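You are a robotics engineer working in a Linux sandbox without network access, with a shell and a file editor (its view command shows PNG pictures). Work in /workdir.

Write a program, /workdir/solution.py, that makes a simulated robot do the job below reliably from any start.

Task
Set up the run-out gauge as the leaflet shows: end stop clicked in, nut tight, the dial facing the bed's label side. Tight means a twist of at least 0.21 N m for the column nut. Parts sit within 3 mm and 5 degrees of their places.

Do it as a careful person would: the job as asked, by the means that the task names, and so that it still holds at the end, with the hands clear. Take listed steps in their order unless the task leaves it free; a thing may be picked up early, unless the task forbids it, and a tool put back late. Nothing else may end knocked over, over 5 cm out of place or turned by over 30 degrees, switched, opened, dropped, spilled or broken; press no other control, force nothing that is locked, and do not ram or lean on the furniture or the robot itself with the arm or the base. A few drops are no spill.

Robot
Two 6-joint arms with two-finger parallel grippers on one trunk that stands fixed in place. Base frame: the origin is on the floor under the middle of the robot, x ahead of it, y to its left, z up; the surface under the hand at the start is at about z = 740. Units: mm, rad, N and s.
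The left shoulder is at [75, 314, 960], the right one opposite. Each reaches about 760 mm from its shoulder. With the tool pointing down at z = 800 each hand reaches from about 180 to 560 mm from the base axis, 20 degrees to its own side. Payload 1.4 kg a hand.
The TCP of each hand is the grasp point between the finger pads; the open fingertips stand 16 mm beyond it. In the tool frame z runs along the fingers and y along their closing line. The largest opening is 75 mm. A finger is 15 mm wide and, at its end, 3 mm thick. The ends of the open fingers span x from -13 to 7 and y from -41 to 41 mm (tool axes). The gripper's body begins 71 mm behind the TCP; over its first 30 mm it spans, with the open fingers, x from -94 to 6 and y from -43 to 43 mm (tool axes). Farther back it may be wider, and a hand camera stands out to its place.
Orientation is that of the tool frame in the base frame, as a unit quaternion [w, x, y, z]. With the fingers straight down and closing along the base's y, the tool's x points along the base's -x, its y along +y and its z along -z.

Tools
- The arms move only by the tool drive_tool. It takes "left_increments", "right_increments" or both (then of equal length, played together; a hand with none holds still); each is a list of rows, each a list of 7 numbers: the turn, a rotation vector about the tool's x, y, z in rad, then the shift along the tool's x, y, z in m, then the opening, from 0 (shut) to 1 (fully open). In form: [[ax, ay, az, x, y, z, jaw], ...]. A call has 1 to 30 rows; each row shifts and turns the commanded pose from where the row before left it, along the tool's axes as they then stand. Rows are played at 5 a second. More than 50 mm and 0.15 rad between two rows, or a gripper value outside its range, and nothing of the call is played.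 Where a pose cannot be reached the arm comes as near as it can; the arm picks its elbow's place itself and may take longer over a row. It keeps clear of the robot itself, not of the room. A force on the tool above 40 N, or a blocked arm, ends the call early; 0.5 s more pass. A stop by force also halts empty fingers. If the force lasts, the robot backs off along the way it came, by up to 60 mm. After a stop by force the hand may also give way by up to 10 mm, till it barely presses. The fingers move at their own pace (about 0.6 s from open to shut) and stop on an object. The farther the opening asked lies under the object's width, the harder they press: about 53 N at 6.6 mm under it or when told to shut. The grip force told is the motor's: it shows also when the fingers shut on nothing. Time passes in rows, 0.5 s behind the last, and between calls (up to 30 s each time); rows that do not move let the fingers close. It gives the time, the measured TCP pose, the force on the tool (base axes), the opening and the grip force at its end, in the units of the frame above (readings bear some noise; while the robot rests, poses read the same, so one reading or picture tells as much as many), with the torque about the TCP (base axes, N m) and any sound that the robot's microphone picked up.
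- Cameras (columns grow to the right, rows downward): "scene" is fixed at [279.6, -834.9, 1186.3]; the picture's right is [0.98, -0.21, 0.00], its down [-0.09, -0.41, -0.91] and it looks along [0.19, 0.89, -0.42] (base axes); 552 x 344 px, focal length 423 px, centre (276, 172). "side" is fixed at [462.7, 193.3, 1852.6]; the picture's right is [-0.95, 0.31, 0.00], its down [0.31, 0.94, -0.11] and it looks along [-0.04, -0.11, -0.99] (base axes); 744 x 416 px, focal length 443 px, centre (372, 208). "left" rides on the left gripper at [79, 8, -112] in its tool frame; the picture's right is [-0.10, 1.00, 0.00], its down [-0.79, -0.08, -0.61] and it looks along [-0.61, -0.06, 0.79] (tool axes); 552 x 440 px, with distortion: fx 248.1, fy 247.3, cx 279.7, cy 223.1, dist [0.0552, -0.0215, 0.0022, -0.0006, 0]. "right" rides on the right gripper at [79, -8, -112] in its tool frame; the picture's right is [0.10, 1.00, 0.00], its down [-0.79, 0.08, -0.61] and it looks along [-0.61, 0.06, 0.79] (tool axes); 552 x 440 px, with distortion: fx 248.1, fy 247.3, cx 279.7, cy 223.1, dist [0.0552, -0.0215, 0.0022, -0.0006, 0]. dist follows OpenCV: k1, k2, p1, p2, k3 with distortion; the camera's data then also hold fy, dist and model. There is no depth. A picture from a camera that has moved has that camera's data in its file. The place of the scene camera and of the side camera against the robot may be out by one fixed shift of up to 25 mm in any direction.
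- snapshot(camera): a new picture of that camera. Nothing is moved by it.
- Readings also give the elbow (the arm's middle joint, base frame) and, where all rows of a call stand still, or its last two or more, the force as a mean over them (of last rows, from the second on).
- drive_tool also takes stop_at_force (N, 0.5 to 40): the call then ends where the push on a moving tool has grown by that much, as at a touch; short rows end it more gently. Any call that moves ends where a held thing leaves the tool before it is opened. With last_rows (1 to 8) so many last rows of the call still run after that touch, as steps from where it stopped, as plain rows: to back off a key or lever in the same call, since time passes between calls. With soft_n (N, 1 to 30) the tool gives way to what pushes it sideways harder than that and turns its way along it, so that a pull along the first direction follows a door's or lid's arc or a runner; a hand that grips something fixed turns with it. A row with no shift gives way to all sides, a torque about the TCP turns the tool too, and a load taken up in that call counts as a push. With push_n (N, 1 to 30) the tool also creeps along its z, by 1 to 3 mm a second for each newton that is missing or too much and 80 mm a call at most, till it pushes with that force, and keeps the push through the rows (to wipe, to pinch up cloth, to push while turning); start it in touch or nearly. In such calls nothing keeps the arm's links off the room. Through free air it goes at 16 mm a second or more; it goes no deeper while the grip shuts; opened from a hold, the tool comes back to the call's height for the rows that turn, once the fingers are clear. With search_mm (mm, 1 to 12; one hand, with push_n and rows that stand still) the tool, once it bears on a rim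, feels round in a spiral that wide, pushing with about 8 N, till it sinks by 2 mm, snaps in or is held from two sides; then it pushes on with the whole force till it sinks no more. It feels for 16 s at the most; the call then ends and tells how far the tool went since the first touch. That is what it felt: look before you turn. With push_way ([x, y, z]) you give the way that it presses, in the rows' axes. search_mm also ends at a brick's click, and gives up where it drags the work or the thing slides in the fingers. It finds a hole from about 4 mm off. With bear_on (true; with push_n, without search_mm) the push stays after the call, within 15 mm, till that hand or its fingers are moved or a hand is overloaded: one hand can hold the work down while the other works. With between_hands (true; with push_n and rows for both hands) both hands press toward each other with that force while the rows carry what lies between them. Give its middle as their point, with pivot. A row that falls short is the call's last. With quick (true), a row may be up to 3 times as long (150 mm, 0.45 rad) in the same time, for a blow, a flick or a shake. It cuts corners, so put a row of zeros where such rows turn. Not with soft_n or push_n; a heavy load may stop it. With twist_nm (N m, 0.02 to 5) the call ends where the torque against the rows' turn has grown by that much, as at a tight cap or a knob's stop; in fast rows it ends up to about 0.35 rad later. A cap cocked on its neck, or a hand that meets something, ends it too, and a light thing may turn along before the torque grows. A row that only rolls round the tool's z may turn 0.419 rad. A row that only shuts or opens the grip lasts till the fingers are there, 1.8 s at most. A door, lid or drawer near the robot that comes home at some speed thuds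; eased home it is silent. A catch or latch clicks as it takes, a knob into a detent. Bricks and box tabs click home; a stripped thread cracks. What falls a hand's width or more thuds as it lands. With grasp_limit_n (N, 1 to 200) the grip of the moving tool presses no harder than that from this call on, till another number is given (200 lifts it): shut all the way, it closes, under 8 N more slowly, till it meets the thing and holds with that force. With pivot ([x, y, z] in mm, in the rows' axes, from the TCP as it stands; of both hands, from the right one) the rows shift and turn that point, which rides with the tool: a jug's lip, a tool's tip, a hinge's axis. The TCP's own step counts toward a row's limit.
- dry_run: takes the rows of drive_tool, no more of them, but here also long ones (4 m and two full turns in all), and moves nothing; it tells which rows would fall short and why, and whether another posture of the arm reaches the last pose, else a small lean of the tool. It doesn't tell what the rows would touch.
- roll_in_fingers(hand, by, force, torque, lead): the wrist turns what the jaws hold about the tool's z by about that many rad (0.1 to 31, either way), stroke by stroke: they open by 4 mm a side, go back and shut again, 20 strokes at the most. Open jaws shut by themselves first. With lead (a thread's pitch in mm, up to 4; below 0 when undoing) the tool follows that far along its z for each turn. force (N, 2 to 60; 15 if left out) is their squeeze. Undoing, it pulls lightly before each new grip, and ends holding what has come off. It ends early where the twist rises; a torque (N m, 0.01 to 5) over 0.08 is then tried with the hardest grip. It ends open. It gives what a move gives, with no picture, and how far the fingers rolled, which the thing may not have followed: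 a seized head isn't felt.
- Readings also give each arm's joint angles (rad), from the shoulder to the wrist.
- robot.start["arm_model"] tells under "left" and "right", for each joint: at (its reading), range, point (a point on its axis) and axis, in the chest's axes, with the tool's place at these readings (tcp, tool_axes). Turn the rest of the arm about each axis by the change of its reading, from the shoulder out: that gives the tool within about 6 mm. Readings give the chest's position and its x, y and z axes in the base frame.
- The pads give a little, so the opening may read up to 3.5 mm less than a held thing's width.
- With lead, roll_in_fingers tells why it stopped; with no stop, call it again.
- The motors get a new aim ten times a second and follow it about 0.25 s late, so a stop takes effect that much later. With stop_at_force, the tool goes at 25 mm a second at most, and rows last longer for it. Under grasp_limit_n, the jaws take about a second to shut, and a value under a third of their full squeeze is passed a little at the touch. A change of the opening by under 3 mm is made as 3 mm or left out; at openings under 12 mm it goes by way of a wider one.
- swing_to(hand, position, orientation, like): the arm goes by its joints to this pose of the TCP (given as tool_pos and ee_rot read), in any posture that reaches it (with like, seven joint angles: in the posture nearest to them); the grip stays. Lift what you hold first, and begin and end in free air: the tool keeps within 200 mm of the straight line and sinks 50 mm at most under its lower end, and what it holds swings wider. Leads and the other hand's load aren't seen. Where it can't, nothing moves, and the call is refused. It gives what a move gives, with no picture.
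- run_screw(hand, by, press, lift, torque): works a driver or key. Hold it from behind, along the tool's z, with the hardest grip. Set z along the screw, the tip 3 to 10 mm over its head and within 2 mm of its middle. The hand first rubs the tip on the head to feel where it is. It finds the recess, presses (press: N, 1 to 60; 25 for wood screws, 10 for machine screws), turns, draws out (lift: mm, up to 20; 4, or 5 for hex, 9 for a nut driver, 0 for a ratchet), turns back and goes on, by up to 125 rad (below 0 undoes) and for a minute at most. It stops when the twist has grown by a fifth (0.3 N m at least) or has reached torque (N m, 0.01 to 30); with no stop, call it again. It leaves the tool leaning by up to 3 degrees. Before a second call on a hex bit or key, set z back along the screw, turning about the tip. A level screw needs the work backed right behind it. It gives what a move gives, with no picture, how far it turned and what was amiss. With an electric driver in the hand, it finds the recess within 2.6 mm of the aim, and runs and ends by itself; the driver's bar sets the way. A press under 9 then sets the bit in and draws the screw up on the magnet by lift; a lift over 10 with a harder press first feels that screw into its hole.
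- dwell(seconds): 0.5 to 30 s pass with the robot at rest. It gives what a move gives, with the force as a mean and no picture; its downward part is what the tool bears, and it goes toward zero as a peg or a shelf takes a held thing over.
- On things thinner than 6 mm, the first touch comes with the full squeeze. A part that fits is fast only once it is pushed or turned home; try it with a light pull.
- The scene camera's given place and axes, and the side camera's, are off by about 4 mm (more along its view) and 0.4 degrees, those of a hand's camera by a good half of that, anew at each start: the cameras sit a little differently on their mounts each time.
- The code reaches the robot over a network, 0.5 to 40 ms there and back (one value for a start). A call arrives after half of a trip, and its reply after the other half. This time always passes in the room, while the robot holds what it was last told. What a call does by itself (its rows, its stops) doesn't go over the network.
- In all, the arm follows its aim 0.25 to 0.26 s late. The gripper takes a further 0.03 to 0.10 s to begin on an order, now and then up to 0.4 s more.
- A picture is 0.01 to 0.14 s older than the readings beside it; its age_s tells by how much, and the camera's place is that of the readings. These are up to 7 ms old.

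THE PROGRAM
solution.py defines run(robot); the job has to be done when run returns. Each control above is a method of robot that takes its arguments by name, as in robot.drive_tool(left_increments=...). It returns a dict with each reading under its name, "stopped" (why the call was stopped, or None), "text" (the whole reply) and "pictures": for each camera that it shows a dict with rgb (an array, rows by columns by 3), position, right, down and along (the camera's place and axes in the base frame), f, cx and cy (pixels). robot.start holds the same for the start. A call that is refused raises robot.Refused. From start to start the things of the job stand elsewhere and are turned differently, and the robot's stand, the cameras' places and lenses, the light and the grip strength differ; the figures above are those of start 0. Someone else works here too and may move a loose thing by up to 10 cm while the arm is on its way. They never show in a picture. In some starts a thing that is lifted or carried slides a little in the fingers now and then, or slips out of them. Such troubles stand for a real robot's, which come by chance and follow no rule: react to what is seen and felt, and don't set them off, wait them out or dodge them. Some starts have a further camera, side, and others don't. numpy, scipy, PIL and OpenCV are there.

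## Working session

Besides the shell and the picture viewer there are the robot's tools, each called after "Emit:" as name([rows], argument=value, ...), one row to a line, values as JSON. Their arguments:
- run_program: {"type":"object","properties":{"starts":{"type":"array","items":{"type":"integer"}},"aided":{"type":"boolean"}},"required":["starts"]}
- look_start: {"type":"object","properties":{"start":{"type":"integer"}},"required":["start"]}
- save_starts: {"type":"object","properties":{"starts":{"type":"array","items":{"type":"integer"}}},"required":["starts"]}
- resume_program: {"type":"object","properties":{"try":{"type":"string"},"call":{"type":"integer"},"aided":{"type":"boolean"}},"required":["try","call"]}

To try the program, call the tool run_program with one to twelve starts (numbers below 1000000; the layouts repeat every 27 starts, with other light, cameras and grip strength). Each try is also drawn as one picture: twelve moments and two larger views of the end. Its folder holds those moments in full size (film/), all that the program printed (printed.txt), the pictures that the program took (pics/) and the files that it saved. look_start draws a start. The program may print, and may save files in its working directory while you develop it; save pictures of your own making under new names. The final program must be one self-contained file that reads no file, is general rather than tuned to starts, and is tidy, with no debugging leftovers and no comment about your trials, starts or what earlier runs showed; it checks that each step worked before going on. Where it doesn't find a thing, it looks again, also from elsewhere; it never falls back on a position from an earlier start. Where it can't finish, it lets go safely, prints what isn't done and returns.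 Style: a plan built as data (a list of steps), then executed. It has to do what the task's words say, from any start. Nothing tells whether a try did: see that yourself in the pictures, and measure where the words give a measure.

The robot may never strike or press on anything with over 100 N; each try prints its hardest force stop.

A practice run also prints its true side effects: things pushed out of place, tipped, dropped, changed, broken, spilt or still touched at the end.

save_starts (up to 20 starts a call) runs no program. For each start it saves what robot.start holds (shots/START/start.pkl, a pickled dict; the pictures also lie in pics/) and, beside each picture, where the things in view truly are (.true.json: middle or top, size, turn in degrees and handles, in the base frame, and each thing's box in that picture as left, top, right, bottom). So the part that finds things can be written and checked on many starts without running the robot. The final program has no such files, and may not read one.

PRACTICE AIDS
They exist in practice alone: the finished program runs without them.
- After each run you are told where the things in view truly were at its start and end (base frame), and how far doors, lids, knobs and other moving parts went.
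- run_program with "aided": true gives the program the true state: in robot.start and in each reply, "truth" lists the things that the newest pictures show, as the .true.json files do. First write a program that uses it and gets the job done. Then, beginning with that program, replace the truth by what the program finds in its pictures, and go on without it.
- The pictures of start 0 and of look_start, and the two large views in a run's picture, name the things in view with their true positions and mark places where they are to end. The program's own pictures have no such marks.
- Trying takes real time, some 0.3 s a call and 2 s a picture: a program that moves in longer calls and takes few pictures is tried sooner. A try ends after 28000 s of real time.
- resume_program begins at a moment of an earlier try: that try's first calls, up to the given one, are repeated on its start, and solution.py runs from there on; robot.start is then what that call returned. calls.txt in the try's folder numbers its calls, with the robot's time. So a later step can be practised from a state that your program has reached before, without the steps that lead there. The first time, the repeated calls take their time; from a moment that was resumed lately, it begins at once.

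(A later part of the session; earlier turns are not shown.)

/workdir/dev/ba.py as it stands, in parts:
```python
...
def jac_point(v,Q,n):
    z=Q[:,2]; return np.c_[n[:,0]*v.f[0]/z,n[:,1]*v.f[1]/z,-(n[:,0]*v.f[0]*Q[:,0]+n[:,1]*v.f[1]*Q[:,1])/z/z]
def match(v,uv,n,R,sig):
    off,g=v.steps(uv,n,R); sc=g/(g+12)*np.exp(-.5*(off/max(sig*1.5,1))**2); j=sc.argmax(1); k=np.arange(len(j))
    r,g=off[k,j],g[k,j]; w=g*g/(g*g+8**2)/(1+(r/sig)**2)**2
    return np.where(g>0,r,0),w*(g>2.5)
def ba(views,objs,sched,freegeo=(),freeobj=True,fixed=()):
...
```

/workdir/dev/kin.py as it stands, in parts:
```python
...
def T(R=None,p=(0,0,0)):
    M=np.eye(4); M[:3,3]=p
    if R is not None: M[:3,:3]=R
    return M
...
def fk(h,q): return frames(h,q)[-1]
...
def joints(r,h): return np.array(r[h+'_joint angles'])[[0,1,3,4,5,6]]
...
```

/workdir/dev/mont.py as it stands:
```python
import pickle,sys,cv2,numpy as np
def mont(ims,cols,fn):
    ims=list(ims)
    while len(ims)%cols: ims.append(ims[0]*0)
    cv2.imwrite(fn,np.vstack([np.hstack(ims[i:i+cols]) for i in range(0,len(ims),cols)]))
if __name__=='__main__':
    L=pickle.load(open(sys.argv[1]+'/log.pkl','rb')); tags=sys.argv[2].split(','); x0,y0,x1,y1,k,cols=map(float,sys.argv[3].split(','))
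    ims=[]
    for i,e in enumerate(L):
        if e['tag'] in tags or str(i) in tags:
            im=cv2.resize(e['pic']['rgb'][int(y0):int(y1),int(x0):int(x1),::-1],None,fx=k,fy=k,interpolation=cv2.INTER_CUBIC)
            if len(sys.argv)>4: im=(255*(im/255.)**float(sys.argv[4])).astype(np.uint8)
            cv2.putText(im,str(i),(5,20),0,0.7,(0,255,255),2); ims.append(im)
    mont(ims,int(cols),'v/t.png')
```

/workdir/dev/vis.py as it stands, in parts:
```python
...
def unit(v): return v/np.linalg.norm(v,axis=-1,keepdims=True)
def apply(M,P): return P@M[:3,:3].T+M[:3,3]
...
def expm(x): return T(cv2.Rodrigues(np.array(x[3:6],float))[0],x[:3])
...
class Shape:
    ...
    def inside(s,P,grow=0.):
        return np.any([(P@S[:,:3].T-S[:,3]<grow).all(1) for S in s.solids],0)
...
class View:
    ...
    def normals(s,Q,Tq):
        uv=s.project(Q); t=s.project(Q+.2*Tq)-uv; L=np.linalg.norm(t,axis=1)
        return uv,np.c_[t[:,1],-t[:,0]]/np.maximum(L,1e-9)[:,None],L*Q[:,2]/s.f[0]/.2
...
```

View /workdir/v/t.png

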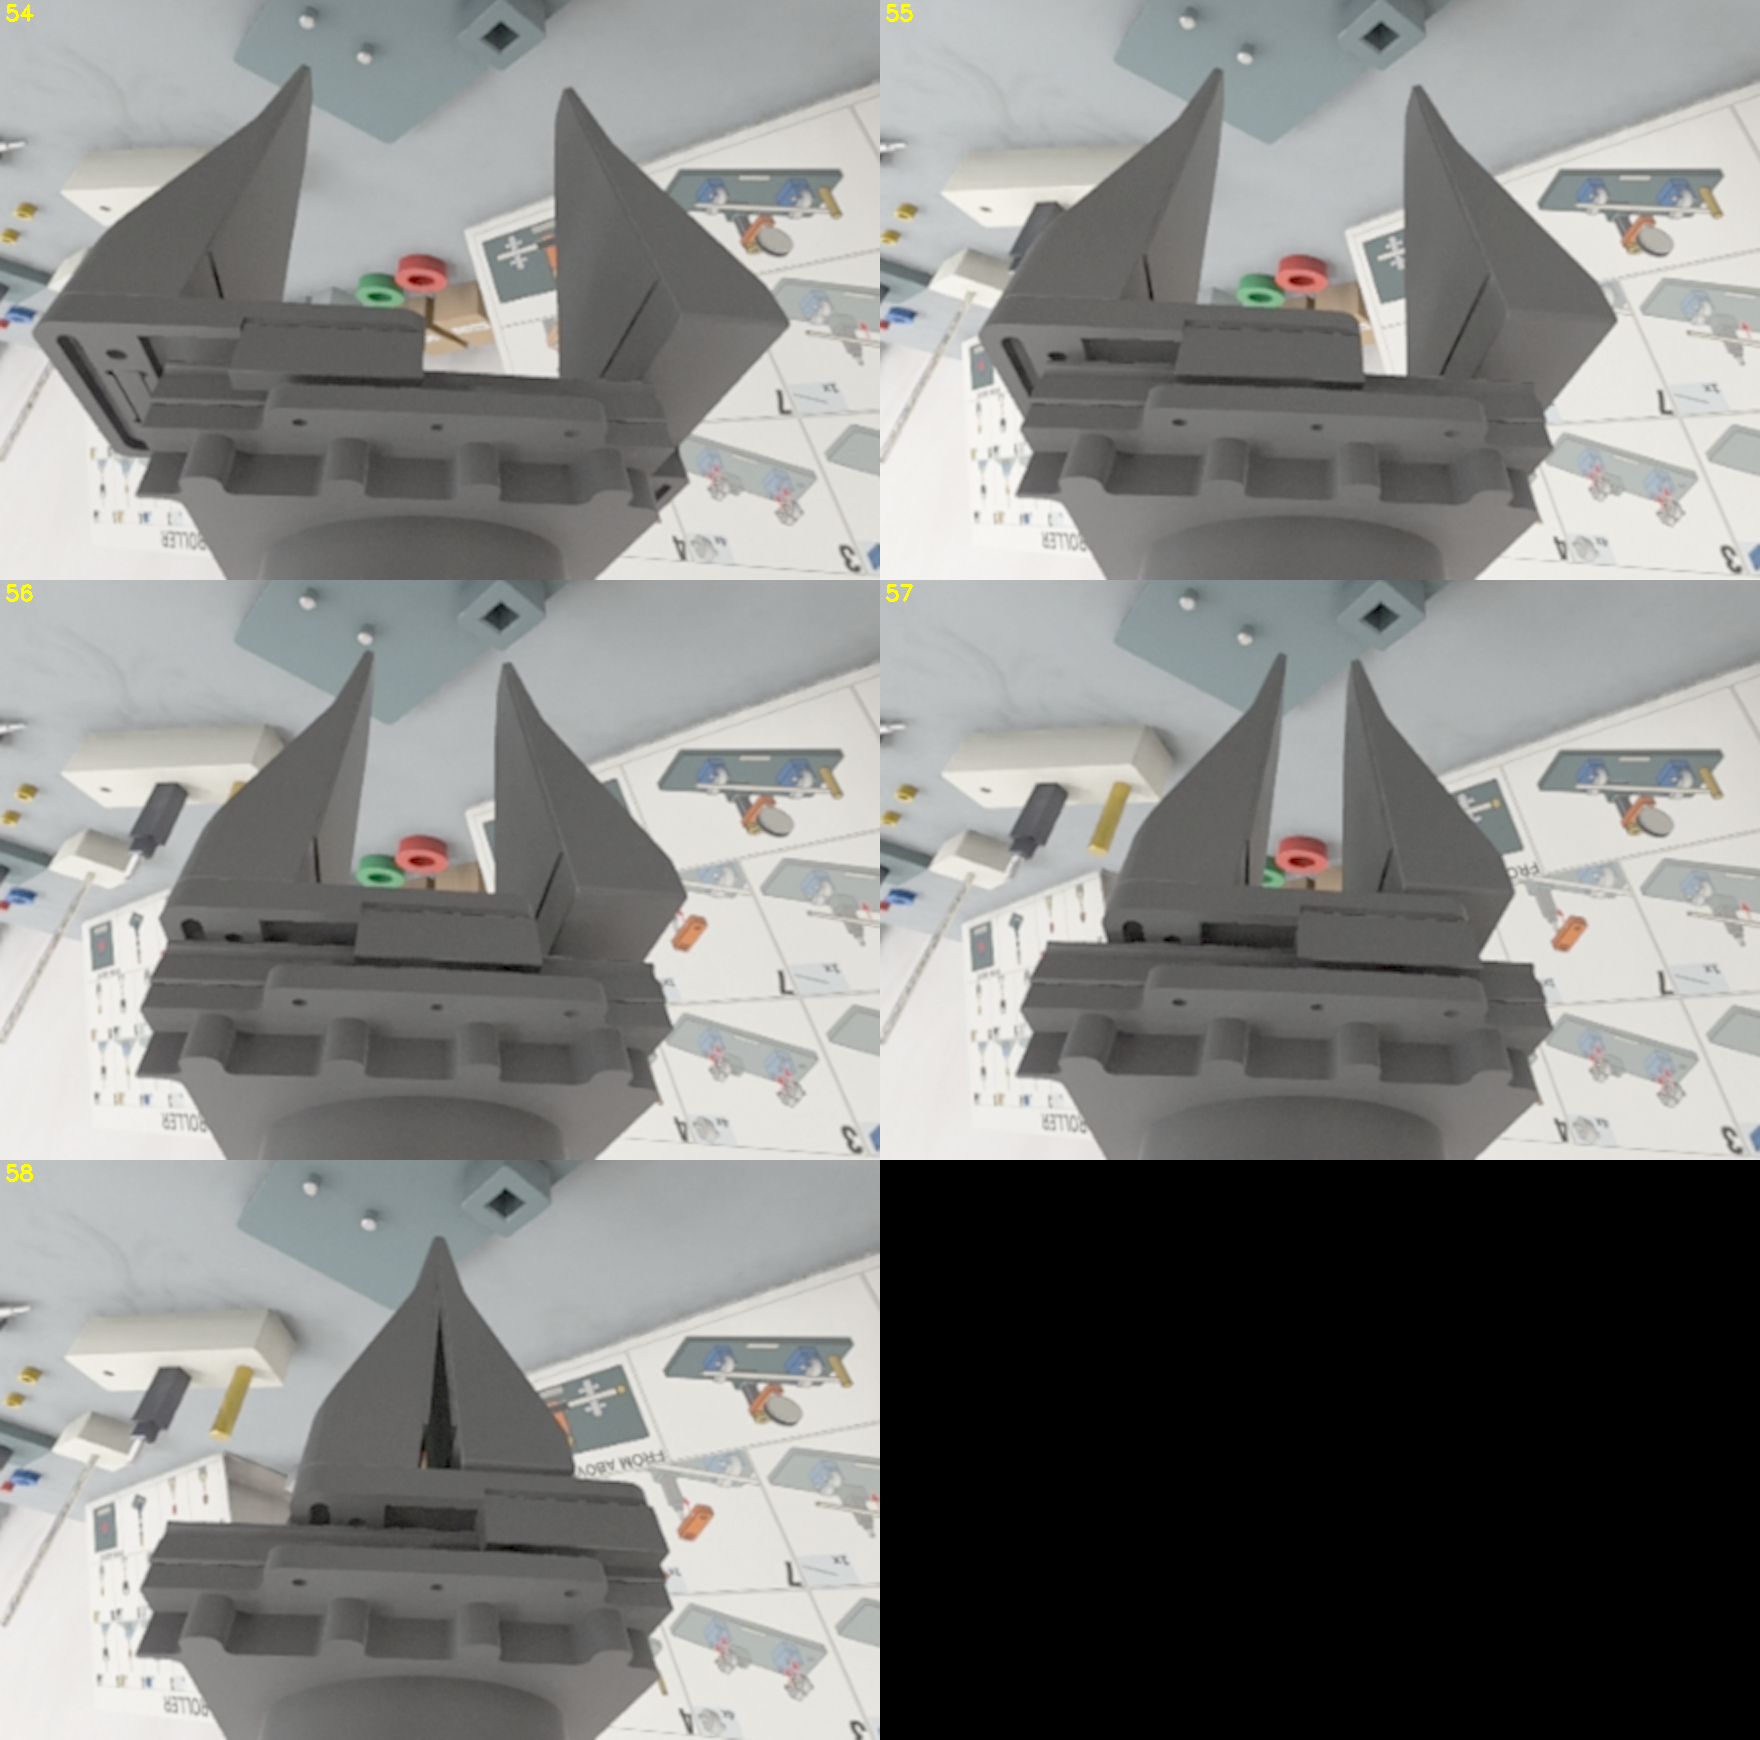

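```bash
cd /workdir; cat > dev/g2.py <<'E'
import sys; sys.path.insert(0,'dev')
exec(open('dev/ba.py').read())
V=[]
for s in range(40):
    r=pickle.load(open(f'shots/{s}/start.pkl','rb'))
    for h in ('left','right'):
        v=View(r['pictures'][h]); v.h=h; v.w=r[h+'_grip_width']; v.C=inv(fk(h,joints(r,h)))@v.told; V.append(v)
NOM={}
for h in ('left','right'):
    Cs=[v.C for v in V if v.h==h]; R=Rot.from_matrix([C[:3,:3] for C in Cs]); p=np.array([C[:3,3] for C in Cs])
    NOM[h]=T(R.mean().as_matrix(),p.mean(0)); print(h,p.mean(0),p.std(0),R.mean().as_rotvec().round(4).tolist(),(R.mean().inv()*R).as_rotvec().std(0)/D)
zo=np.array([14,7,0,-8,-16,-24,-32,-40.]); yo=np.array([2.7,4,6,9,13,19,27,36.])
zi=np.array([14,6,-2,-10,-18,-26.]); xi=np.array([-5,-12,-20,-29,-38,-50.])
def wires(p,w):
    yo,xi=p[:8],p[8:]; P=[];Tn=[]
    for sg in (1,-1):
        for W in (np.c_[0*zo+6.5,sg*(w/2+yo),zo],np.c_[xi,sg*(w/2+(16-zi)*.03),zi]):
            for a,b in zip(W,W[1:]):
                for t in (np.arange(5)+.5)/5: P.append(a+(b-a)*t); Tn.append(unit(b-a))
    return np.array(P),np.array(Tn)
p=np.r_[yo,xi]
for v in V: v.x=np.zeros(6)
pw=1/np.r_[[2.]*3,[.25*D]*3]**2
for R,sig in ((14,8),(12,6),(8,4),(6,2),(4,1.2),(3,.8),(3,.6),(3,.6)):
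    n_=6*len(V)+len(p); H=np.zeros((n_,n_)); b=np.zeros(n_); st=np.zeros(3)
    dP=[(wires(p+e*.01,75)[0]-wires(p,75)[0])/.01 for e in np.eye(len(p))]
    for c,v in enumerate(V):
        X=inv(NOM[v.h]@expm(v.x)); P,Tn=wires(p,v.w); Q=apply(X,P); uv,n,L=v.normals(Q,Tn@X[:3,:3].T); r,w=match(v,uv,n,R,sig)
        Jq=jac_point(v,Q,n); J=np.c_[-Jq,-np.cross(Q,Jq),np.array([((d@X[:3,:3].T)*Jq).sum(1) for d in dP]).T]
        cols=list(range(6*c,6*c+6))+list(range(6*len(V),n_)); H[np.ix_(cols,cols)]+=J.T@(J*w[:,None])/sig**2; b[cols]+=J.T@(w*r)/sig**2
        sl=np.arange(6*c,6*c+6); H[sl,sl]+=pw; b[sl]-=pw*v.x; st+=[w.sum(),(w*r*r).sum(),len(w)]; v.uv=uv; v.inl=w.mean()
    x=np.linalg.solve(H+np.eye(n_)*1e-3,b); p=p+x[6*len(V):]
    for c,v in enumerate(V): v.x=v.x+x[6*c:6*c+6]
    print(R,np.sqrt(st[1]/st[0]),st[0]/st[2],p)
for h in NOM:
    X=np.array([v.x for v in V if v.h==h])/[1,1,1,D,D,D]; print(h,X.mean(0),X.std(0))
print(np.array([v.inl for v in V]).round(2))
ims=[]
for v in V[:4]:
    im=cv2.resize((255*(v.rgb[...,::-1]/255.)**.5).astype('u1'),None,fx=3,fy=3,interpolation=cv2.INTER_CUBIC)
    for q in (v.uv+.5)*3-.5: cv2.circle(im,(int(q[0]),int(q[1])),1,(0,0,255),-1)
    ims.append(im[510:960,330:1290])
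mont(ims,2,'v/t.png')
E
OMP_NUM_THREADS=1 python3 dev/g2.py
```

```text
left [  78.28    7.29 -112.45] [0.21 0.16 0.22] [-0.4966, -0.5478, 1.6018] [0.06 0.06 0.08]
right [  79.91   -7.85 -111.18] [0.2  0.16 0.21] [-0.5337, -0.4835, 1.4159] [0.07 0.05 0.08]
14 3.306602365018927 0.5796177148010104 [  2.27   3.67   4.92   6.49   9.23  14.29  25.5   35.96  -6.22 -15.03 -22.97 -29.09 -34.96 -41.82]
12 1.6639684306580502 0.7124431778562559 [  2.33   3.7    4.9    6.22   8.61  11.66  24.61  36.31  -6.61 -15.47 -22.72 -28.59 -34.85 -41.25]
8 0.8839799960307252 0.7487085318414821 [  2.57   3.91   5.12   6.43   8.82  12.1   24.58  37.8   -6.57 -15.39 -22.46 -28.38 -34.57 -40.88]
6 0.4535718254450795 0.7241079781879595 [  2.8    4.08   5.32   6.62   9.11  12.56  25.35  38.88  -6.58 -15.42 -22.33 -28.3  -34.45 -40.64]
4 0.2657311365393672 0.7107821842709292 [  2.88   4.12   5.38   6.65   9.21  12.73  25.49  39.22  -6.67 -15.51 -22.36 -28.34 -34.44 -40.66]
3 0.1880166657966965 0.6918893834943503 [  2.86   4.09   5.36   6.62   9.18  12.71  25.4   39.09  -6.76 -15.58 -22.42 -28.39 -34.49 -40.72]
3 0.15302124952996998 0.6710444474023408 [  2.83   4.06   5.33   6.59   9.14  12.68  25.29  38.94  -6.81 -15.62 -22.45 -28.43 -34.53 -40.75]
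3 0.14779538720029803 0.6774655502925186 [  2.82   4.05   5.32   6.58   9.13  12.66  25.22  38.8   -6.81 -15.62 -22.45 -28.43 -34.53 -40.75]
left [ 0.84 -1.72  0.11  0.07  0.06  0.04] [1.34 0.89 2.73 0.08 0.08 0.1 ]
right [ 0.05  0.06  0.35  0.    0.03 -0.05] [1.21 1.11 2.3  0.09 0.06 0.1 ]
[0.69 0.72 0.39 0.71 0.7  0.63 0.57 0.67 0.71 0.78 0.34 0.66 0.65 0.74 0.64 0.68 0.73 0.71 0.63 0.7  0.74 0.67 0.65 0.64 0.67 0.69 0.66 0.73 0.72 0.72 0.64 0.75 0.59 0.74 0.74 0.66 0.61 0.72 0.72
 0.65 0.6  0.65 0.71 0.66 0.74 0.75 0.68 0.67 0.64 0.75 0.69 0.64 0.55 0.73 0.72 0.64 0.72 0.71 0.7  0.62 0.72 0.73 0.66 0.73 0.68 0.7  0.58 0.69 0.69 0.63 0.75 0.74 0.73 0.66 0.65 0.67 0.67 0.73
 0.72 0.74]
```

View /workdir/v/t.png

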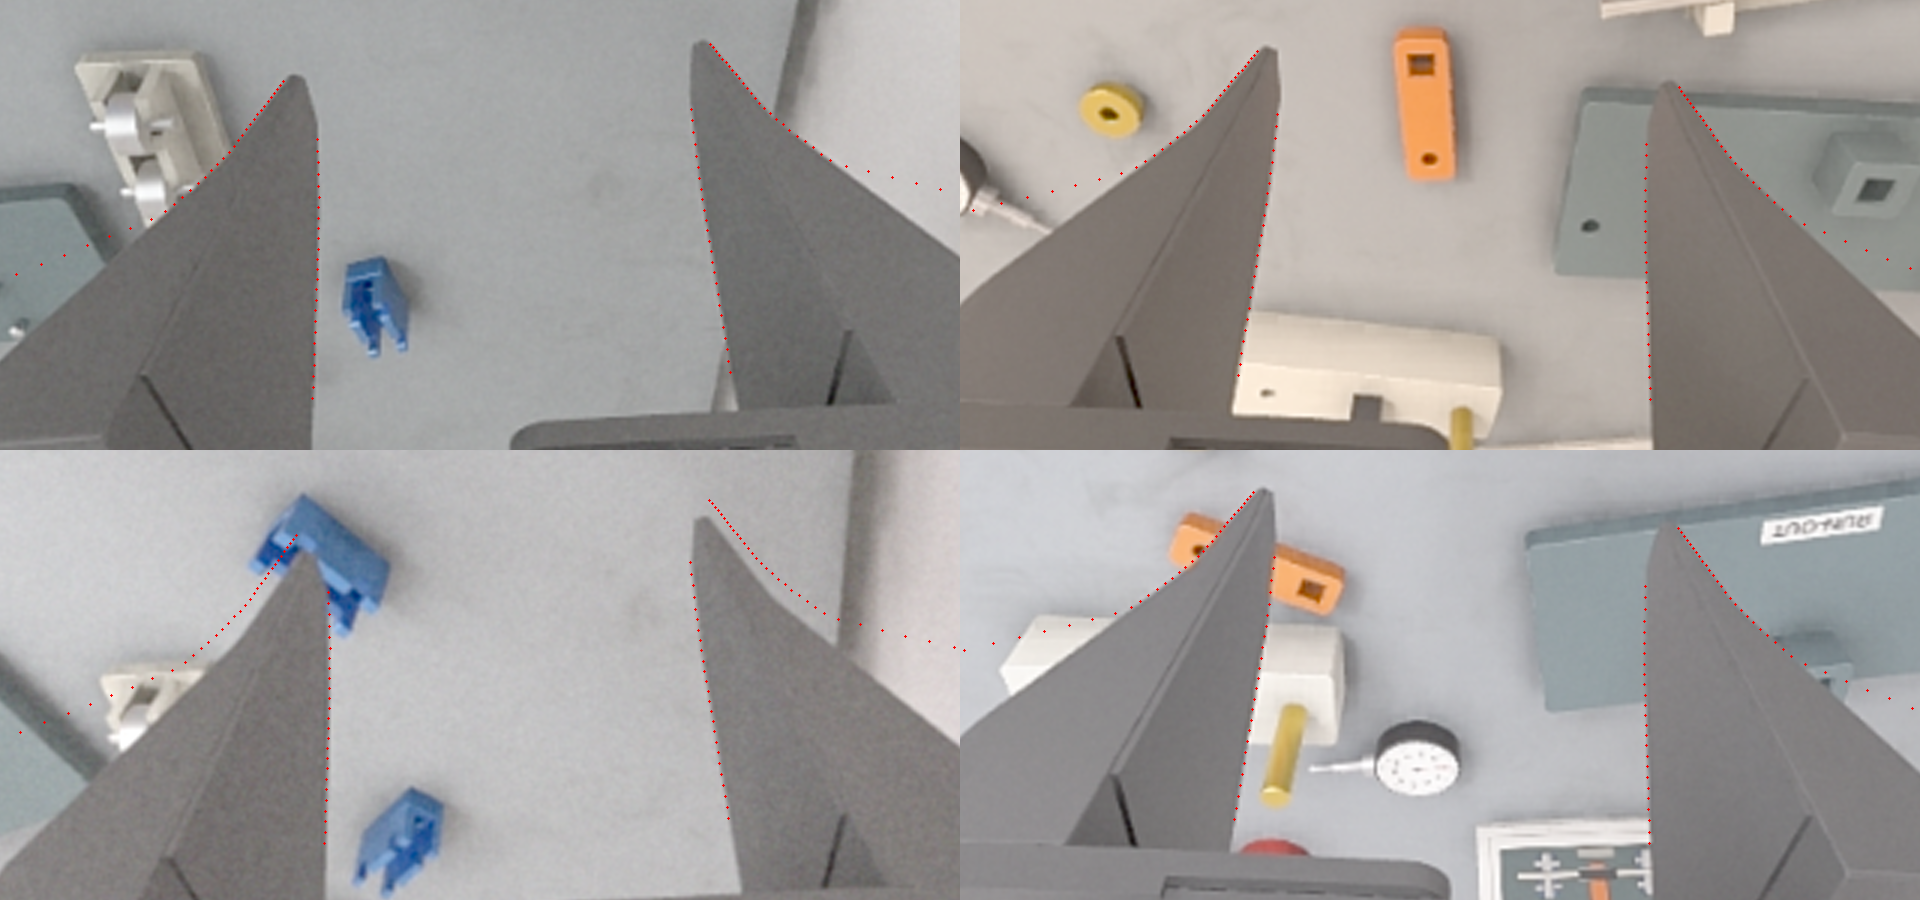

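```bash
cd /workdir; python3 - <<'E'
s=open('dev/g2.py').read()
s=s.replace("yo=np.array([2.7,4,6,9,13,19,27,36.])","yo=np.array([2.8,4,5.3,6.6,9.1,12.6,16,19.5])").replace("xi=np.array([-5,-12,-20,-29,-38,-50.])","xi=np.array([-6.8,-15.6,-22.4,-28.4,-34.5,-40.7])")
s=s.replace("np.c_[0*zo+6.5,sg*(w/2+yo),zo],","np.c_[0*zo+7,sg*(w/2+yo),zo],np.array([[5,sg*w/2,16],[-2,sg*w/2,16]]),np.array([[7,sg*(w/2+.8),16],[7,sg*(w/2+1.8),16]]),")
s=s.replace("((14,8),(12,6),(8,4),(6,2),(4,1.2),(3,.8),(3,.6),(3,.6))","((14,8),(12,6),(10,5),(8,4),(6,2),(4,1.2),(3,.8),(3,.6),(3,.6),(3,.6),(3,.6),(3,.6))")
s=s.replace("ims.append(im[510:960,330:1290])","ims.append(im[510:900,400:1250])")
open('dev/g2.py','w').write(s)
E
OMP_NUM_THREADS=1 python3 dev/g2.py | tail -8
```

```text
3 0.13542096803523312 0.8084153708775216 [  3.1    4.31   5.59   6.85   9.51  12.98  16.29  19.63  -5.94 -14.75 -21.6  -27.59 -33.71 -39.94]
3 0.1354688980279948 0.8083430989164901 [  3.1    4.31   5.59   6.85   9.51  12.98  16.29  19.63  -5.94 -14.75 -21.6  -27.59 -33.71 -39.94]
3 0.13529267822254218 0.8087817154354493 [  3.1    4.31   5.59   6.85   9.51  12.98  16.29  19.63  -5.94 -14.75 -21.6  -27.59 -33.71 -39.95]
left [ 0.74 -2.42 -0.4   0.09  0.05 -0.03] [1.35 1.13 2.71 0.11 0.08 0.14]
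right [-0.01 -0.5  -0.17  0.03  0.08 -0.03] [1.24 1.11 2.31 0.13 0.07 0.13]
[0.82 0.84 0.37 0.83 0.82 0.75 0.71 0.8  0.8  0.92 0.81 0.79 0.76 0.88 0.8  0.83 0.86 0.84 0.78 0.81 0.86 0.77 0.75 0.78 0.79 0.83 0.81 0.85 0.87 0.83 0.79 0.88 0.7  0.88 0.87 0.8  0.72 0.86 0.84
 0.79 0.7  0.78 0.85 0.81 0.87 0.89 0.83 0.81 0.82 0.88 0.82 0.75 0.71 0.87 0.86 0.76 0.83 0.81 0.8  0.74 0.86 0.84 0.81 0.86 0.83 0.82 0.74 0.81 0.83 0.75 0.87 0.89 0.86 0.81 0.82 0.76 0.74 0.84
 0.83 0.86]
```

View /workdir/v/t.png

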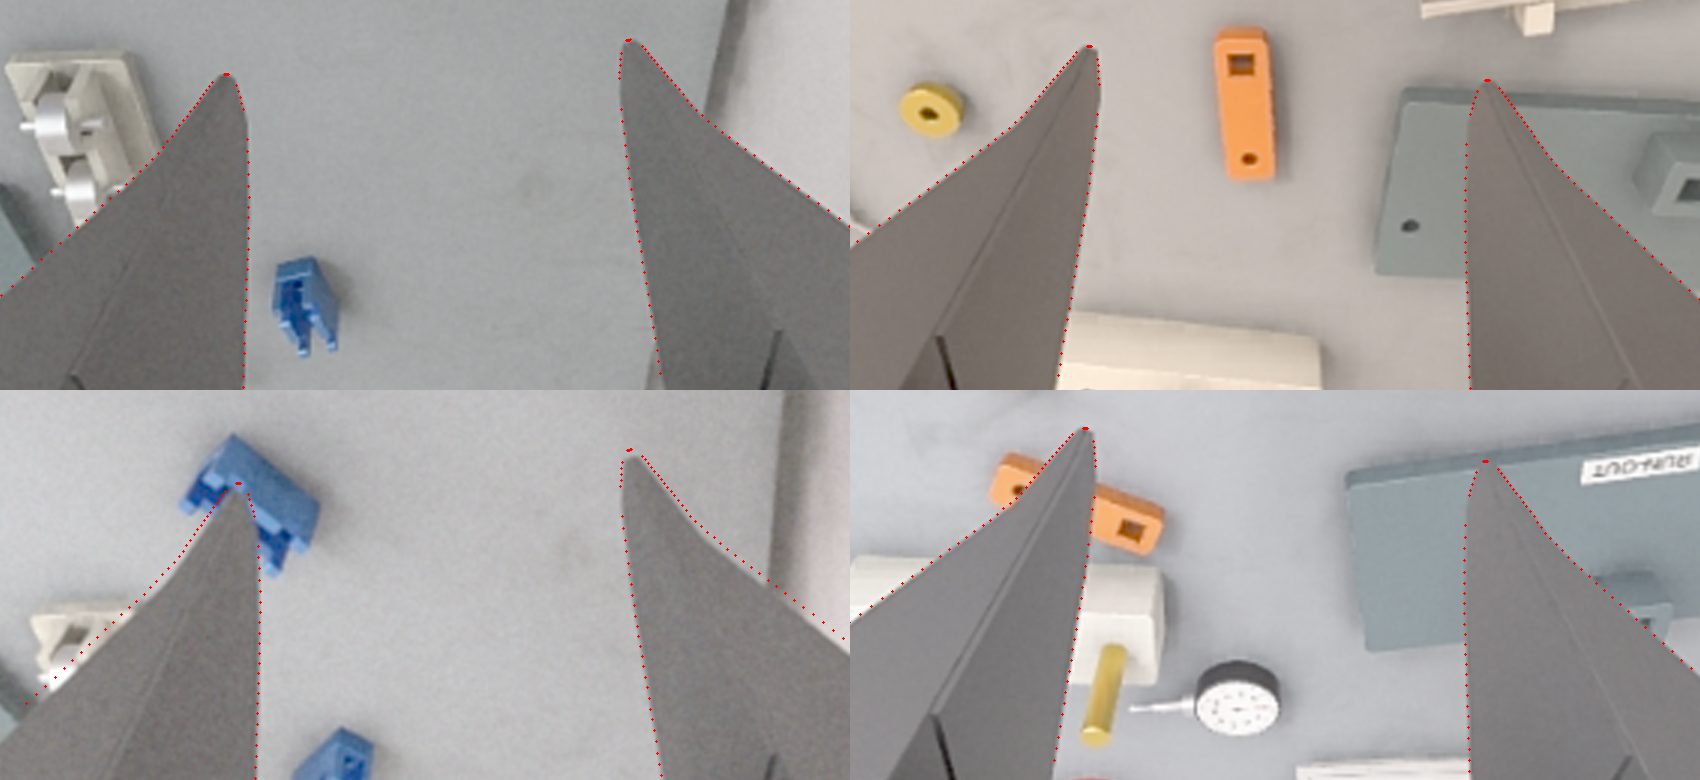

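```bash
cd /workdir; mkdir -p src; cat > src/a_geom.py <<'E'
"""Sets up the run-out gauge: stands, rollers, end stop, column, bar, dial arm, nut and dial.

Every part has a solid model.  The hand cameras fit these models to the edges in their pictures, and
one Kalman filter holds the parts' poses together with the errors of both arms.  A planner picks the
hand and the grip for each part, with a set-down or a hand-over where one grip will not do.
Lengths are in mm, angles in rad, poses are 4 x 4 matrices.
"""
from dataclasses import dataclass, field
from functools import lru_cache
from itertools import product

import cv2
import numpy as np
from scipy.spatial import ConvexHull
from scipy.spatial.transform import Rotation

DEG = np.pi / 180
X, Y, Z = np.eye(3)
HERE = np.eye(4)
TABLE = 740.


class Trouble(Exception):
    """A step did not go as it should."""


# ---------------------------------------------------------------------------------------------- poses

def unit(v):
    return v / np.linalg.norm(v, axis=-1, keepdims=True)


def skew(v):
    return np.array([[0, -v[2], v[1]], [v[2], 0, -v[0]], [-v[1], v[0], 0.]])


def pose(R=np.eye(3), p=(0, 0, 0)):
    R, p = np.asarray(R, float), np.asarray(p, float)
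    M = np.zeros(np.broadcast_shapes(R.shape[:-2], p.shape[:-1]) + (4, 4))
    M[..., :3, :3], M[..., :3, 3], M[..., 3, 3] = R, p, 1
    return M


def shift(x=0, y=0, z=0):
    return pose(p=np.stack(np.broadcast_arrays(x, y, z), -1))


def turn(axis, angle):
    K, a = skew(axis), np.asarray(angle, float)[..., None, None]
    return pose(np.eye(3) + np.sin(a) * K + (1 - np.cos(a)) * (K @ K))


def spins(axis, count):
    return turn(axis, np.arange(count) * 2 * np.pi / count)


def combine(*sets):
    """All products of one pose from each set."""
    M = HERE[None]
    for N in sets:
        M = (M[:, None] @ np.reshape(N, (-1, 4, 4))).reshape(-1, 4, 4)
    return M


def apply(M, points):
    return points @ np.swapaxes(M[..., :3, :3], -1, -2) + M[..., None, :3, 3]


def inverse(M):
    R = np.swapaxes(M[..., :3, :3], -1, -2)
    return pose(R, -(R @ M[..., :3, 3:])[..., 0])


def from_vector(x):
    """The pose with shift x[:3] and rotation vector x[3:]."""
    return pose(cv2.Rodrigues(np.array(x[3:], float))[0], x[:3])


def to_vector(M):
    return np.r_[M[:3, 3], Rotation.from_matrix(M[:3, :3]).as_rotvec()]


def adjoint(M):
    R = M[:3, :3]
    return np.block([[R, skew(M[:3, 3]) @ R], [np.zeros((3, 3)), R]])


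def apart(A, B):
    """Distance and angle between two poses."""
    x = to_vector(inverse(A) @ B)
    return np.linalg.norm(x[:3]), np.linalg.norm(x[3:])


def between(A, B, count):
    """Poses on the straight way from A (left out) to B."""
    x = to_vector(inverse(A) @ B)
    return np.array([A @ from_vector(x * k / count) for k in range(1, count + 1)])


def spread(*sd):
    """Covariance of a pose from deviations in mm (three) and degrees (three)."""
    return np.diag((np.array(sd) * [1, 1, 1, DEG, DEG, DEG]) ** 2)


# ----------------------------------------------------------------------------------------- kinematics

DOWN = turn(Y, np.pi)
WRIST = np.array([-44, 0, -166.3, 1])
UPPER_ARM, FOREARM, FOREARM_BEND = 264, np.hypot(245, 60), np.arctan2(60, 245)
JOINT_LOW = np.array([-2.58, -1.53, 0.52, -1.53, 0.04, -2.05])
JOINT_HIGH = np.array([3.01, 2.05, 3.05, 1.53, 3.10, 2.05])


def link_frames(side, q):
    """Frames of the six links and of the tool, from the arm's foot; side is 1 (right) or -1 (left)."""
    q = np.moveaxis(q, -1, 0)
    steps = [turn(Z, side * q[0]), shift(20) @ turn(Y, q[1]), shift(z=UPPER_ARM) @ turn(Y, q[2] - np.pi / 2),
             shift(245, 0, 60) @ turn(Y, q[3] - np.pi / 2), shift(z=-74) @ turn(X, side * (np.pi / 2 - q[4])),
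             turn(Z, -side * q[5]), shift(WRIST[0], 0, WRIST[2]) @ DOWN]
    frames = steps[:1]
    for step in steps[1:]:
        frames.append(frames[-1] @ step)
    return frames


def solve_joints(side, tool):
    """Joint angles for tool poses given from the arm's foot; out of reach the arm is stretched."""
    w = tool @ WRIST
    heading = np.arctan2(w[..., 1], w[..., 0])
    E = turn(Z, -heading) @ tool @ DOWN
    pitch = np.arctan2(E[..., 0, 2], E[..., 2, 2])
    r, z = np.hypot(w[..., 0], w[..., 1]) - 20 + 74 * np.sin(pitch), w[..., 2] + 74 * np.cos(pitch)
    bend = np.arccos(np.clip((r * r + z * z - UPPER_ARM ** 2 - FOREARM ** 2) / (2 * UPPER_ARM * FOREARM), -1, 1))
    shoulder = np.arctan2(r, z) - np.arctan2(FOREARM * np.sin(bend), UPPER_ARM + FOREARM * np.cos(bend))
    elbow = bend + FOREARM_BEND
    return np.stack([side * heading, shoulder, elbow, pitch - shoulder - elbow + np.pi,
                     np.pi / 2 + side * np.arcsin(np.clip(E[..., 1, 2], -1, 1)),
                     -side * np.arctan2(E[..., 1, 0], E[..., 1, 1])], -1)


def joint_axes(side, frames):
    """The joints' axes as twists, one a column."""
    axes = [side * frames[0][:3, 2], *(F[:3, 1] for F in frames[1:4]), -side * frames[4][:3, 0],
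            -side * frames[5][:3, 2]]
    return np.vstack([np.cross([F[:3, 3] for F in frames[:6]], axes).T, np.transpose(axes)])


LINK_MASSES = ((1, 1.3, (0, 0, 132)), (2, 1., (125, 0, 55)), (3, .45, (0, 0, -55)), (4, .4, (0, 0, -35)),
               (6, .7, (-40, 0, -90)))


def gravity_torques(side, q):
    frames = link_frames(side, q)
    axes, torques = joint_axes(side, frames), np.zeros(6)
    for link, mass, centre in LINK_MASSES:
        weight, at = -Z * mass * 9.81, (frames[link] @ [*centre, 1])[:3]
        torques[:link + 1] += (np.r_[weight, np.cross(at, weight)] @ axes)[:link + 1] / 1000
    return torques

E
cat > src/b_shape.py <<'E'

# --------------------------------------------------------------------------------------------- shapes

def outline(width, length, radius, step):
    """Points and outward normals round a rectangle with round corners."""
    points, normals = [], []
    for quarter in range(4):
        a, b = ((width, length), (length, width))[quarter % 2]
        R = turn(Z, quarter * np.pi / 2)[:3, :3]
        count = int((b - 2 * radius) / step + .4)
        for t in (np.arange(count) + .5) / max(count, 1) - .5:
            points.append(R @ [a / 2, t * (b - 2 * radius), 0])
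            normals.append(R[:, 0])
        count = int(2 * radius / step + .6)
        for t in (np.arange(count) + .5) / max(count, 1) * np.pi / 2:
            normals.append(R @ [np.cos(t), np.sin(t), 0])
            points.append(normals[-1] * radius + R @ [a / 2 - radius, b / 2 - radius, 0])
    return np.array(points), np.array(normals)


class Shape:
    """A union of convex solids, with sample points on the edges that a camera can see."""

    def __init__(self, step=1.5):
        self.step, self.solids, self.corners = step, [], []
        self.edges = np.zeros((0, 10))   # point, normals of its two faces, 1 for a drawn line
        self.rounds = np.zeros((0, 13))  # point on an axis, the axis, radius, the quarter that is round

    def _edge(self, M, points, first, second, drawn=False):
        normals = [np.broadcast_to(n, points.shape) @ M[:3, :3].T for n in (first, second)]
        self.edges = np.r_[self.edges, np.c_[apply(M, points), *normals, np.full(len(points), drawn)]]

    def hull(self, points):
        planes = ConvexHull(points).equations
        self.solids.append(planes[np.unique(planes.round(3), axis=0, return_index=True)[1]])
        self.corners.append(np.array(points, float))
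        return self

    def block(self, width, length, z0, z1, radius=0, x=0, y=0, frame=HERE, foot=True):
        M = frame @ shift(x, y)
        points, normals = outline(width, length, radius, self.step)
        self._edge(M, points + z1 * Z, normals, Z)
        if foot:
            self._edge(M, points + z0 * Z, normals, -Z)
        count, ring = max(1, int((z1 - z0) / self.step + .4)), []
        heights = (z0 + (np.arange(count) + .5) / count * (z1 - z0))[:, None] * Z
        for i, j in product((1, -1), repeat=2):
            corner = np.array([i * (width / 2 - radius), j * (length / 2 - radius), 0])
            if radius:
                row = np.r_[M[:3, 2], radius, i * M[:3, 0], j * M[:3, 1]]
                self.rounds = np.r_[self.rounds, np.c_[apply(M, corner + heights), np.tile(row, (count, 1))]]
            else:
                self._edge(M, corner + heights, i * X, j * Y)
            ring += [corner + radius * np.array([i * np.cos(a), j * np.sin(a), 0])
                     for a in np.linspace(0, np.pi / 2, 3 + int(radius / 5))]
        return self.hull(apply(M, np.r_[ring + z0 * Z, ring + z1 * Z]))

    def rod(self, diameter, z0, z1, **where):
        return self.block(diameter, diameter, z0, z1, diameter / 2, **where)

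    def mark(self, width, length, z, radius=0, x=0, y=0, frame=HERE):
        """The rim of a hole or a label on a face that looks along z."""
        points, normals = outline(width, length, radius, self.step * .75)
        self._edge(frame @ shift(x, y), points + z * Z, -normals, Z, True)
        return self

    def wire(self, points, facing):
        """An outline seen from the given side."""
        for a, b in zip(np.array(points), np.array(points[1:])):
            count = int(np.linalg.norm(b - a) / self.step) + 1
            along = a + (b - a) * (np.arange(count)[:, None] + .5) / count
            side = unit(np.cross(b - a, facing))
            self._edge(HERE, along, side, np.cross(side, unit(b - a)), True)
        return self

    def done(self):
        """Packs the solids and drops the edges that lie inside a face or inside the body."""
        most = max(map(len, self.solids))
        self.planes = np.array([np.resize(solid, (most, 4)) for solid in self.solids], 'f4')
        corners = np.vstack(self.corners)
        self.low, self.high = corners.min(0), corners.max(0)
        self.centre, self.radius = (self.low + self.high) / 2, np.linalg.norm(self.high - self.low) / 2
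        points, first, second = self.edges[:, :3], self.edges[:, 3:6], self.edges[:, 6:9]
        a, b, both = (self.gap(points + .7 * (i * first + j * second)) < 0 for i, j in ((1, -1), (-1, 1), (1, 1)))
        self.edges = self.edges[(self.edges[:, 9] > 0) | ((a != b) == both)]
        return self

    def _heights(self, points):
        """Heights of the points over all planes: solids by planes by points."""
        return self.planes[..., :3] @ points.T.astype('f4') + self.planes[..., 3:]

    def gap(self, points):
        """A lower bound on the points' distance from the shape; negative inside."""
        return self._heights(points).max(1).min(0)

    def hides(self, eye, points, grow):
        """Whether the shape, grown a little, stands between the eye and the points."""
        a, b = self._heights(eye[None]) - grow, self._heights(points) - grow
        t = a / np.where(np.abs(a - b) < 1e-6, 1e-6, a - b)
        enter, leave = np.where(a >= b, t, 0).max(1), np.where(a < b, t, 1).min(1)
        return (np.maximum(enter, 0) < np.minimum(leave, 1)).any(0)

    def contour(self, eye):
        """Points and tangents of the edges and outlines that face the eye."""
        e, r = self.edges, self.rounds
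        sight = unit(eye - e[:, :3])
        first, second = (e[:, 3:6] * sight).sum(1), (e[:, 6:9] * sight).sum(1)
        faces = np.where(e[:, 9] > 0, second > .12, np.maximum(first, second) > .03)
        points, tangents = [e[faces, :3]], [np.cross(e[faces, 3:6], e[faces, 6:9])]
        axis, radius = r[:, 3:6], r[:, 6:7]
        sight = eye - r[:, :3]
        sight -= (sight * axis).sum(1, keepdims=True) * axis
        far = np.maximum(np.linalg.norm(sight, axis=1, keepdims=True), radius * 1.01)
        for sign in (1, -1):
            n = (radius * sight + sign * np.sqrt(far ** 2 - radius ** 2) * np.cross(axis, sight)) / far ** 2
            on = ((n * r[:, 7:10]).sum(1) >= 0) & ((n * r[:, 10:13]).sum(1) > 0)
            points.append((r[:, :3] + radius * n)[on])
            tangents.append(axis[on])
        return np.vstack(points), np.vstack(tangents)

    @lru_cache(None)
    def skin(self, step):
        """Points spread over the surface, the corners among them."""
        points = list(self.corners)
        for corners in self.corners:
            for triangle in corners[ConvexHull(corners).simplices]:
                n = int(2 * np.ptp(triangle, axis=0).max() / step) + 1
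                i, j = np.nonzero(np.add.outer(np.arange(n + 1), np.arange(n + 1)) <= n)
                points.append(np.c_[i, j, n - i - j] @ triangle / n)
        points = np.vstack(points)
        points = points[self.gap(points) > -.1]
        return points[np.unique(np.round(points / step), axis=0, return_index=True)[1]]


# ---------------------------------------------------------------------------------------- the gripper

PAD = np.array([-.5, 0, 9])   # the point of the finger pads that is set on a part
FULL_OPENING = 75.
FINGER_SLICES = ((16, -4, 0, 2.8), (6, -14.8, .3, 4.5), (-10, -27.6, .8, 7.4), (-26, -41, 1.3, 15),
                 (-34, -62, 1.5, 26), (-38, -94, 1.6, 34), (-54, -94, 2, 34))   # z, far x, inner y, outer y


def finger_shape(side):
    shape = Shape(1.5)
    slices = [[(x, side * y, z) for x in (far, 7) for y in (inner, outer)] for z, far, inner, outer in FINGER_SLICES]
    for upper, lower in zip(slices, slices[1:]):
        shape.hull(upper + lower)
    outer = ((3.1, 14), (5.6, 0), (6.85, -8), (9.5, -16), (19.6, -40))
    inner = ((-5.9, 14), (-14.75, 6), (-21.6, -2), (-40, -26))
    shape.wire([(7, side * y, z) for y, z in outer], X)
    shape.wire([(x, side * (16 - z) * .03, z) for x, z in inner], -side * Y)
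    return shape.wire([(5, 0, 16), (-2, 0, 16)], -side * Y).done()


def box(x, y, z):
    return list(product(x, y, z))


FINGERS = {side: finger_shape(side) for side in (1, -1)}
PALM = Shape(9).hull(box((-95, 7), (-50, 50), (-78, -52))).rod(58, -200, -78, x=-44).done()
CAMERA = Shape().hull(box((64, 106), (-25, 25), (-145, -100))).hull(box((-16, 80), (-8, 8), (-126, -108))).done()
LINKS = {1: Shape().hull(box((-38, 38), (-42, 42), (-35, 300))).done(),
         2: Shape().hull(box((-35, 35), (-38, 38), (-35, 35)) + box((30, 280), (-36, 36), (28, 95))).done(),
         3: Shape().hull(box((-45, 62), (-36, 36), (-105, 0))).done()}
TRUNK = Shape().hull(box((-250, 125), (-420, 420), (0, 945))).done()


@lru_cache(None)
def hand_balls(opening):
    """The hand as balls (x, y, z, radius) in the tool frame; they grow away from the fingertips."""
    parts = [PALM.skin(20), CAMERA.skin(16)]
    for side, finger in FINGERS.items():
        fine, coarse = finger.skin(5), finger.skin(13)
        parts.append(np.r_[fine[fine[:, 2] > -2], coarse[coarse[:, 2] <= -2]] + side * opening / 2 * Y)
    points = np.vstack(parts)
    return np.c_[points, np.clip(-.1 * points[:, 2], 0, 6)]


# ------------------------------------------------------------------------------------------ the parts

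FLIP = spins(Y, 2)
ALONG_X = turn(Y, np.pi / 2)
BED_TOP, SOCKET_TOP, BAR_Y = 18, 46, -22


def notched_walls(shape, length, notches, floor):
    """Two walls with notches for the rollers' axles."""
    ends = [-length / 2] + [y + side * 4.4 for y in notches for side in (-1, 1)] + [length / 2]
    for x in (-10.4, 10.4):
        shape.block(6.1, length, 9, floor, x=x)
        for a, b in zip(ends[::2], ends[1::2]):
            shape.block(6.1, b - a, floor - 1, 41, x=x, y=(a + b) / 2)
    return shape


def bed_shape():
    shape = Shape(2.5).block(290, 124, 1, BED_TOP - .4, 5.3)
    shape.step = 1.5
    shape.block(34, 34, BED_TOP - 1, SOCKET_TOP - .6, 3.3, y=36, foot=False).mark(14.1, 14.1, SOCKET_TOP - .6, y=36)
    for x, y in product((-75, 75), (-19, 19)):
        shape.rod(7.9, BED_TOP - 1, 27.5, x=x, y=BAR_Y + y, foot=False)
    shape.mark(10.1, 10.1, BED_TOP - .4, 5.05, x=-128.5, y=BAR_Y)
    return shape.mark(56.5, 13.3, BED_TOP - .4, y=-51.7)


def stand_shape():
    shape = notched_walls(Shape().block(26.9, 57.2, .5, 15.3), 57.2, (-16.5, 16.5), 31)
    return shape.mark(8, 8, 15.3, 4, y=-19).mark(8, 8, 15.3, 4, y=19)


def rest_shape():
    shape = Shape(2).block(156.5, 44, 1, 5.5, 2.8)
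    for x in (-68, 68):
        shape.block(12, 42, 4, 20, x=x).block(12, 16.4, 19, 26, x=x, y=-12.8).block(12, 16.4, 19, 26, x=x, y=12.8)
    return shape


def dial_shape():
    shape = Shape().rod(54.8, -8.5, 8.5, frame=shift(z=34) @ turn(X, np.pi / 2))
    return shape.rod(15, 0, 8).rod(8, -21.5, 1).rod(4.2, -38, -20)


@dataclass
class Grip:
    """A way to take a part: where the pads go, the axis they close along, and how poor a hold it is."""
    centres: list
    axis: np.ndarray
    width: float
    cost: float = 0


@dataclass(eq=False)
class Kind:
    """A kind of thing: its model, its colours, and the ways it can be gripped and can lie."""
    name: str
    shape: Shape
    colours: tuple
    grips: tuple = ()
    symmetry: np.ndarray = field(default_factory=lambda: HERE[None])
    stands: tuple = (HERE,)   # orientations in which it may be set down on the table
    falls: tuple = ()         # further orientations in which it may come to lie

    def __post_init__(self):
        self.shape.done()
        self.stands, self.falls = ([self.resting(M) for M in poses] for poses in (self.stands, self.falls))
        tools, self.widths, self.costs = np.zeros((0, 4, 4)), np.zeros(0), np.zeros(0)
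        for grip in self.grips:
            across = unit(np.cross(grip.axis, Z if abs(grip.axis[2]) < .9 else Y))
            frame = pose(np.c_[across, grip.axis, np.cross(across, grip.axis)])
            for tool in combine(pose(p=grip.centres), frame, spins(Z, 2), spins(Y, 36), pose(p=-PAD)):
                if not (np.abs(self.symmetry[:, None] @ tool - tools).max((2, 3)) < .01).any():
                    tools = np.r_[tools, [tool]]
                    self.widths, self.costs = np.r_[self.widths, grip.width], np.r_[self.costs, grip.cost]
        self.tools = tools

    def resting(self, M):
        """The orientation M, lowered on to the table."""
        low = apply(M, np.vstack(self.shape.corners))[:, 2].min()
        return shift(z=TABLE - (0 if 0 <= low <= 1 else low)) @ M


def heights(*zs):
    return [(0, 0, z) for z in zs]


BED = Kind('bed', bed_shape(), ('teal',))
RACK = Kind('roller rack', notched_walls(Shape(2).block(60, 184, 1, 11.7, 4.7), 176, (-69, -23, 23, 69), 31),
            ('cream',))
REST = Kind('bar rest', rest_shape(), ('cream',))
HOLDER = Kind('holder', Shape(2.5).block(168, 56, 1, 41.6, 4.6).mark(7.3, 7.3, 41.6, 3.65, x=54.4), ('cream',))
STAND = Kind('roller stand', stand_shape(), ('blue',),
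             (Grip(heights(21), X, 27), Grip(heights(12), Y, 58, 1.5)), spins(Z, 2),
             falls=(ALONG_X, turn(X, np.pi / 2), turn(X, np.pi)))
ROLLER = Kind('roller', Shape().rod(32, -7, 7).rod(7.8, -20, 20), ('steel',),
              (Grip(heights(0), Z, 40), Grip([(13, 0, 0)], Z, 14, 1), Grip(heights(0), X, 32, 1)),
              combine(FLIP, spins(Z, 36)), (), (ALONG_X, turn(Y, 47 * DEG)))
STOP = Kind('end stop', Shape().rod(14.7, 0, 57.7).rod(9.6, -12, 1), ('brass',),
            (Grip(heights(30, 48), X, 15), Grip(heights(14), X, 15, .3)), spins(Z, 24), (), (ALONG_X,))
COLUMN = Kind('column', Shape().block(18.8, 18.8, 0, 48.3).block(13.4, 13.4, -27, 1).block(11.9, 11.9, 47, 60)
              .rod(6.5, 59, 79), ('dark',), (Grip(heights(14, 34), X, 19),), spins(Z, 4), (), (ALONG_X,))
BAR = Kind('test bar', Shape(2.5).rod(9, -120, 120), ('steel',),
           (Grip(heights(0), X, 9), Grip(heights(32), X, 9, .5)), combine(FLIP, spins(Z, 24)), (), (ALONG_X,))
DIAL_ARM = Kind('dial arm', Shape().block(26, 86, .7, 13.7, 5.5).mark(12.1, 12.1, 13.7, y=29)
                .mark(8, 8, 13.7, 4, y=-29), ('orange',),
                (Grip([(0, 0, 12)], X, 26), Grip([(0, -24, 12), (0, 24, 12)], X, 26, .7)))
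NUT = Kind('column nut', Shape().rod(27.8, .7, 13.8).mark(8.4, 8.4, 13.8, 4.2), ('brass',),
           (Grip(heights(12), X, 28),), spins(Z, 24))
DIAL = Kind('dial', dial_shape(), ('white', 'dark'),
            (Grip([(0, -3, 34), (0, 3, 34)], X, 55),
             *(Grip([(0, -3, 34), (0, 3, 34)], turn(Y, a * DEG)[:3, 0], 55, .4) for a in (-50, -25, 25, 50)),
             Grip([(0, 0, 34), (-12, 0, 42), (12, 0, 42)], Y, 18, .4)),
            stands=(turn(X, np.pi / 2), turn(X, -np.pi / 2)))

E
cat src/a_geom.py src/b_shape.py > /tmp/t.py; cat >> /tmp/t.py <<'E'
import time
for k in (BED,RACK,REST,HOLDER,STAND,ROLLER,STOP,COLUMN,BAR,DIAL_ARM,NUT,DIAL): print(k.name,len(k.tools),k.shape.planes.shape,len(k.shape.edges),len(k.shape.rounds),len(k.shape.skin(8)))
print(hand_balls(40).shape)
q=np.array([-0.747, 0.07, 1.714, 1.347, 1.585, -0.742]); F=link_frames(-1,q); print(F[-1][:3,3]+[60,300,960],solve_joints(-1,F[-1]),gravity_torques(-1,q))
E
export OMP_NUM_THREADS=1; time python3 /tmp/t.py; python3 --version
```

```text
bed 0 (6, 18, 4) 1036 216 1450
roller rack 0 (13, 14, 4) 1184 20 810
bar rest 0 (7, 14, 4) 636 8 346
holder 0 (1, 14, 4) 376 64 602
roller stand 72 (9, 6, 4) 684 0 222
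roller 55 (2, 22, 4) 208 144 60
end stop 108 (2, 14, 4) 104 188 76
column 72 (4, 10, 4) 412 52 100
test bar 54 (1, 10, 4) 32 384 155
dial arm 216 (1, 18, 4) 368 36 138
column nut 36 (1, 18, 4) 184 36 58
dial 936 (4, 30, 4) 388 172 137
(482, 4)
[229.49502927 500.69275792 989.9638752 ] [-0.747  0.07   1.714  1.347  1.585 -0.742] [ 0.00000000e+00  5.72412602e+00  5.14447552e+00 -2.21456967e-03
 -2.79508923e-02  4.84174200e-04]
Python 3.13.15
real	0m1.090s
user	0m0.835s
sys	0m0.129s
```

```bash
cd /workdir; cat > dev/c1.py <<'E'
import pickle,numpy as np,cv2,sys
sys.path.insert(0,'dev')
from mont import mont
ims=[]
for s in range(int(sys.argv[1]),int(sys.argv[1])+20):
    r=pickle.load(open(f'shots/{s}/start.pkl','rb'))
    a=r['pictures']['right']['rgb'][:300,:,::-1].copy(); cv2.putText(a,str(s),(5,20),0,.7,(0,255,255),2)
    ims.append(cv2.resize(a,None,fx=.85,fy=.85,interpolation=cv2.INTER_AREA))
    print(s,np.median(a[:170].reshape(-1,3),0)[::-1],end='; ')
mont(ims,4,'v/t.png')
E
python3 dev/c1.py 0
```

```text
0 [137. 126. 113.]; 1 [155. 156. 161.]; 2 [123. 125. 115.]; 3 [110. 116. 117.]; 4 [108. 114. 101.]; 5 [135. 133. 129.]; 6 [135. 135. 125.]; 7 [126. 130. 117.]; 8 [135. 138. 129.]; 9 [128. 125. 122.]; 10 [139. 138. 137.]; 11 [113. 116. 118.]; 12 [124. 127. 117.]; 13 [109. 114. 114.]; 14 [141. 139. 133.]; 15 [138. 143. 132.]; 16 [153. 159. 155.]; 17 [144. 134. 124.]; 18 [116. 119. 115.]; 19 [106. 108. 107.]; 
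```

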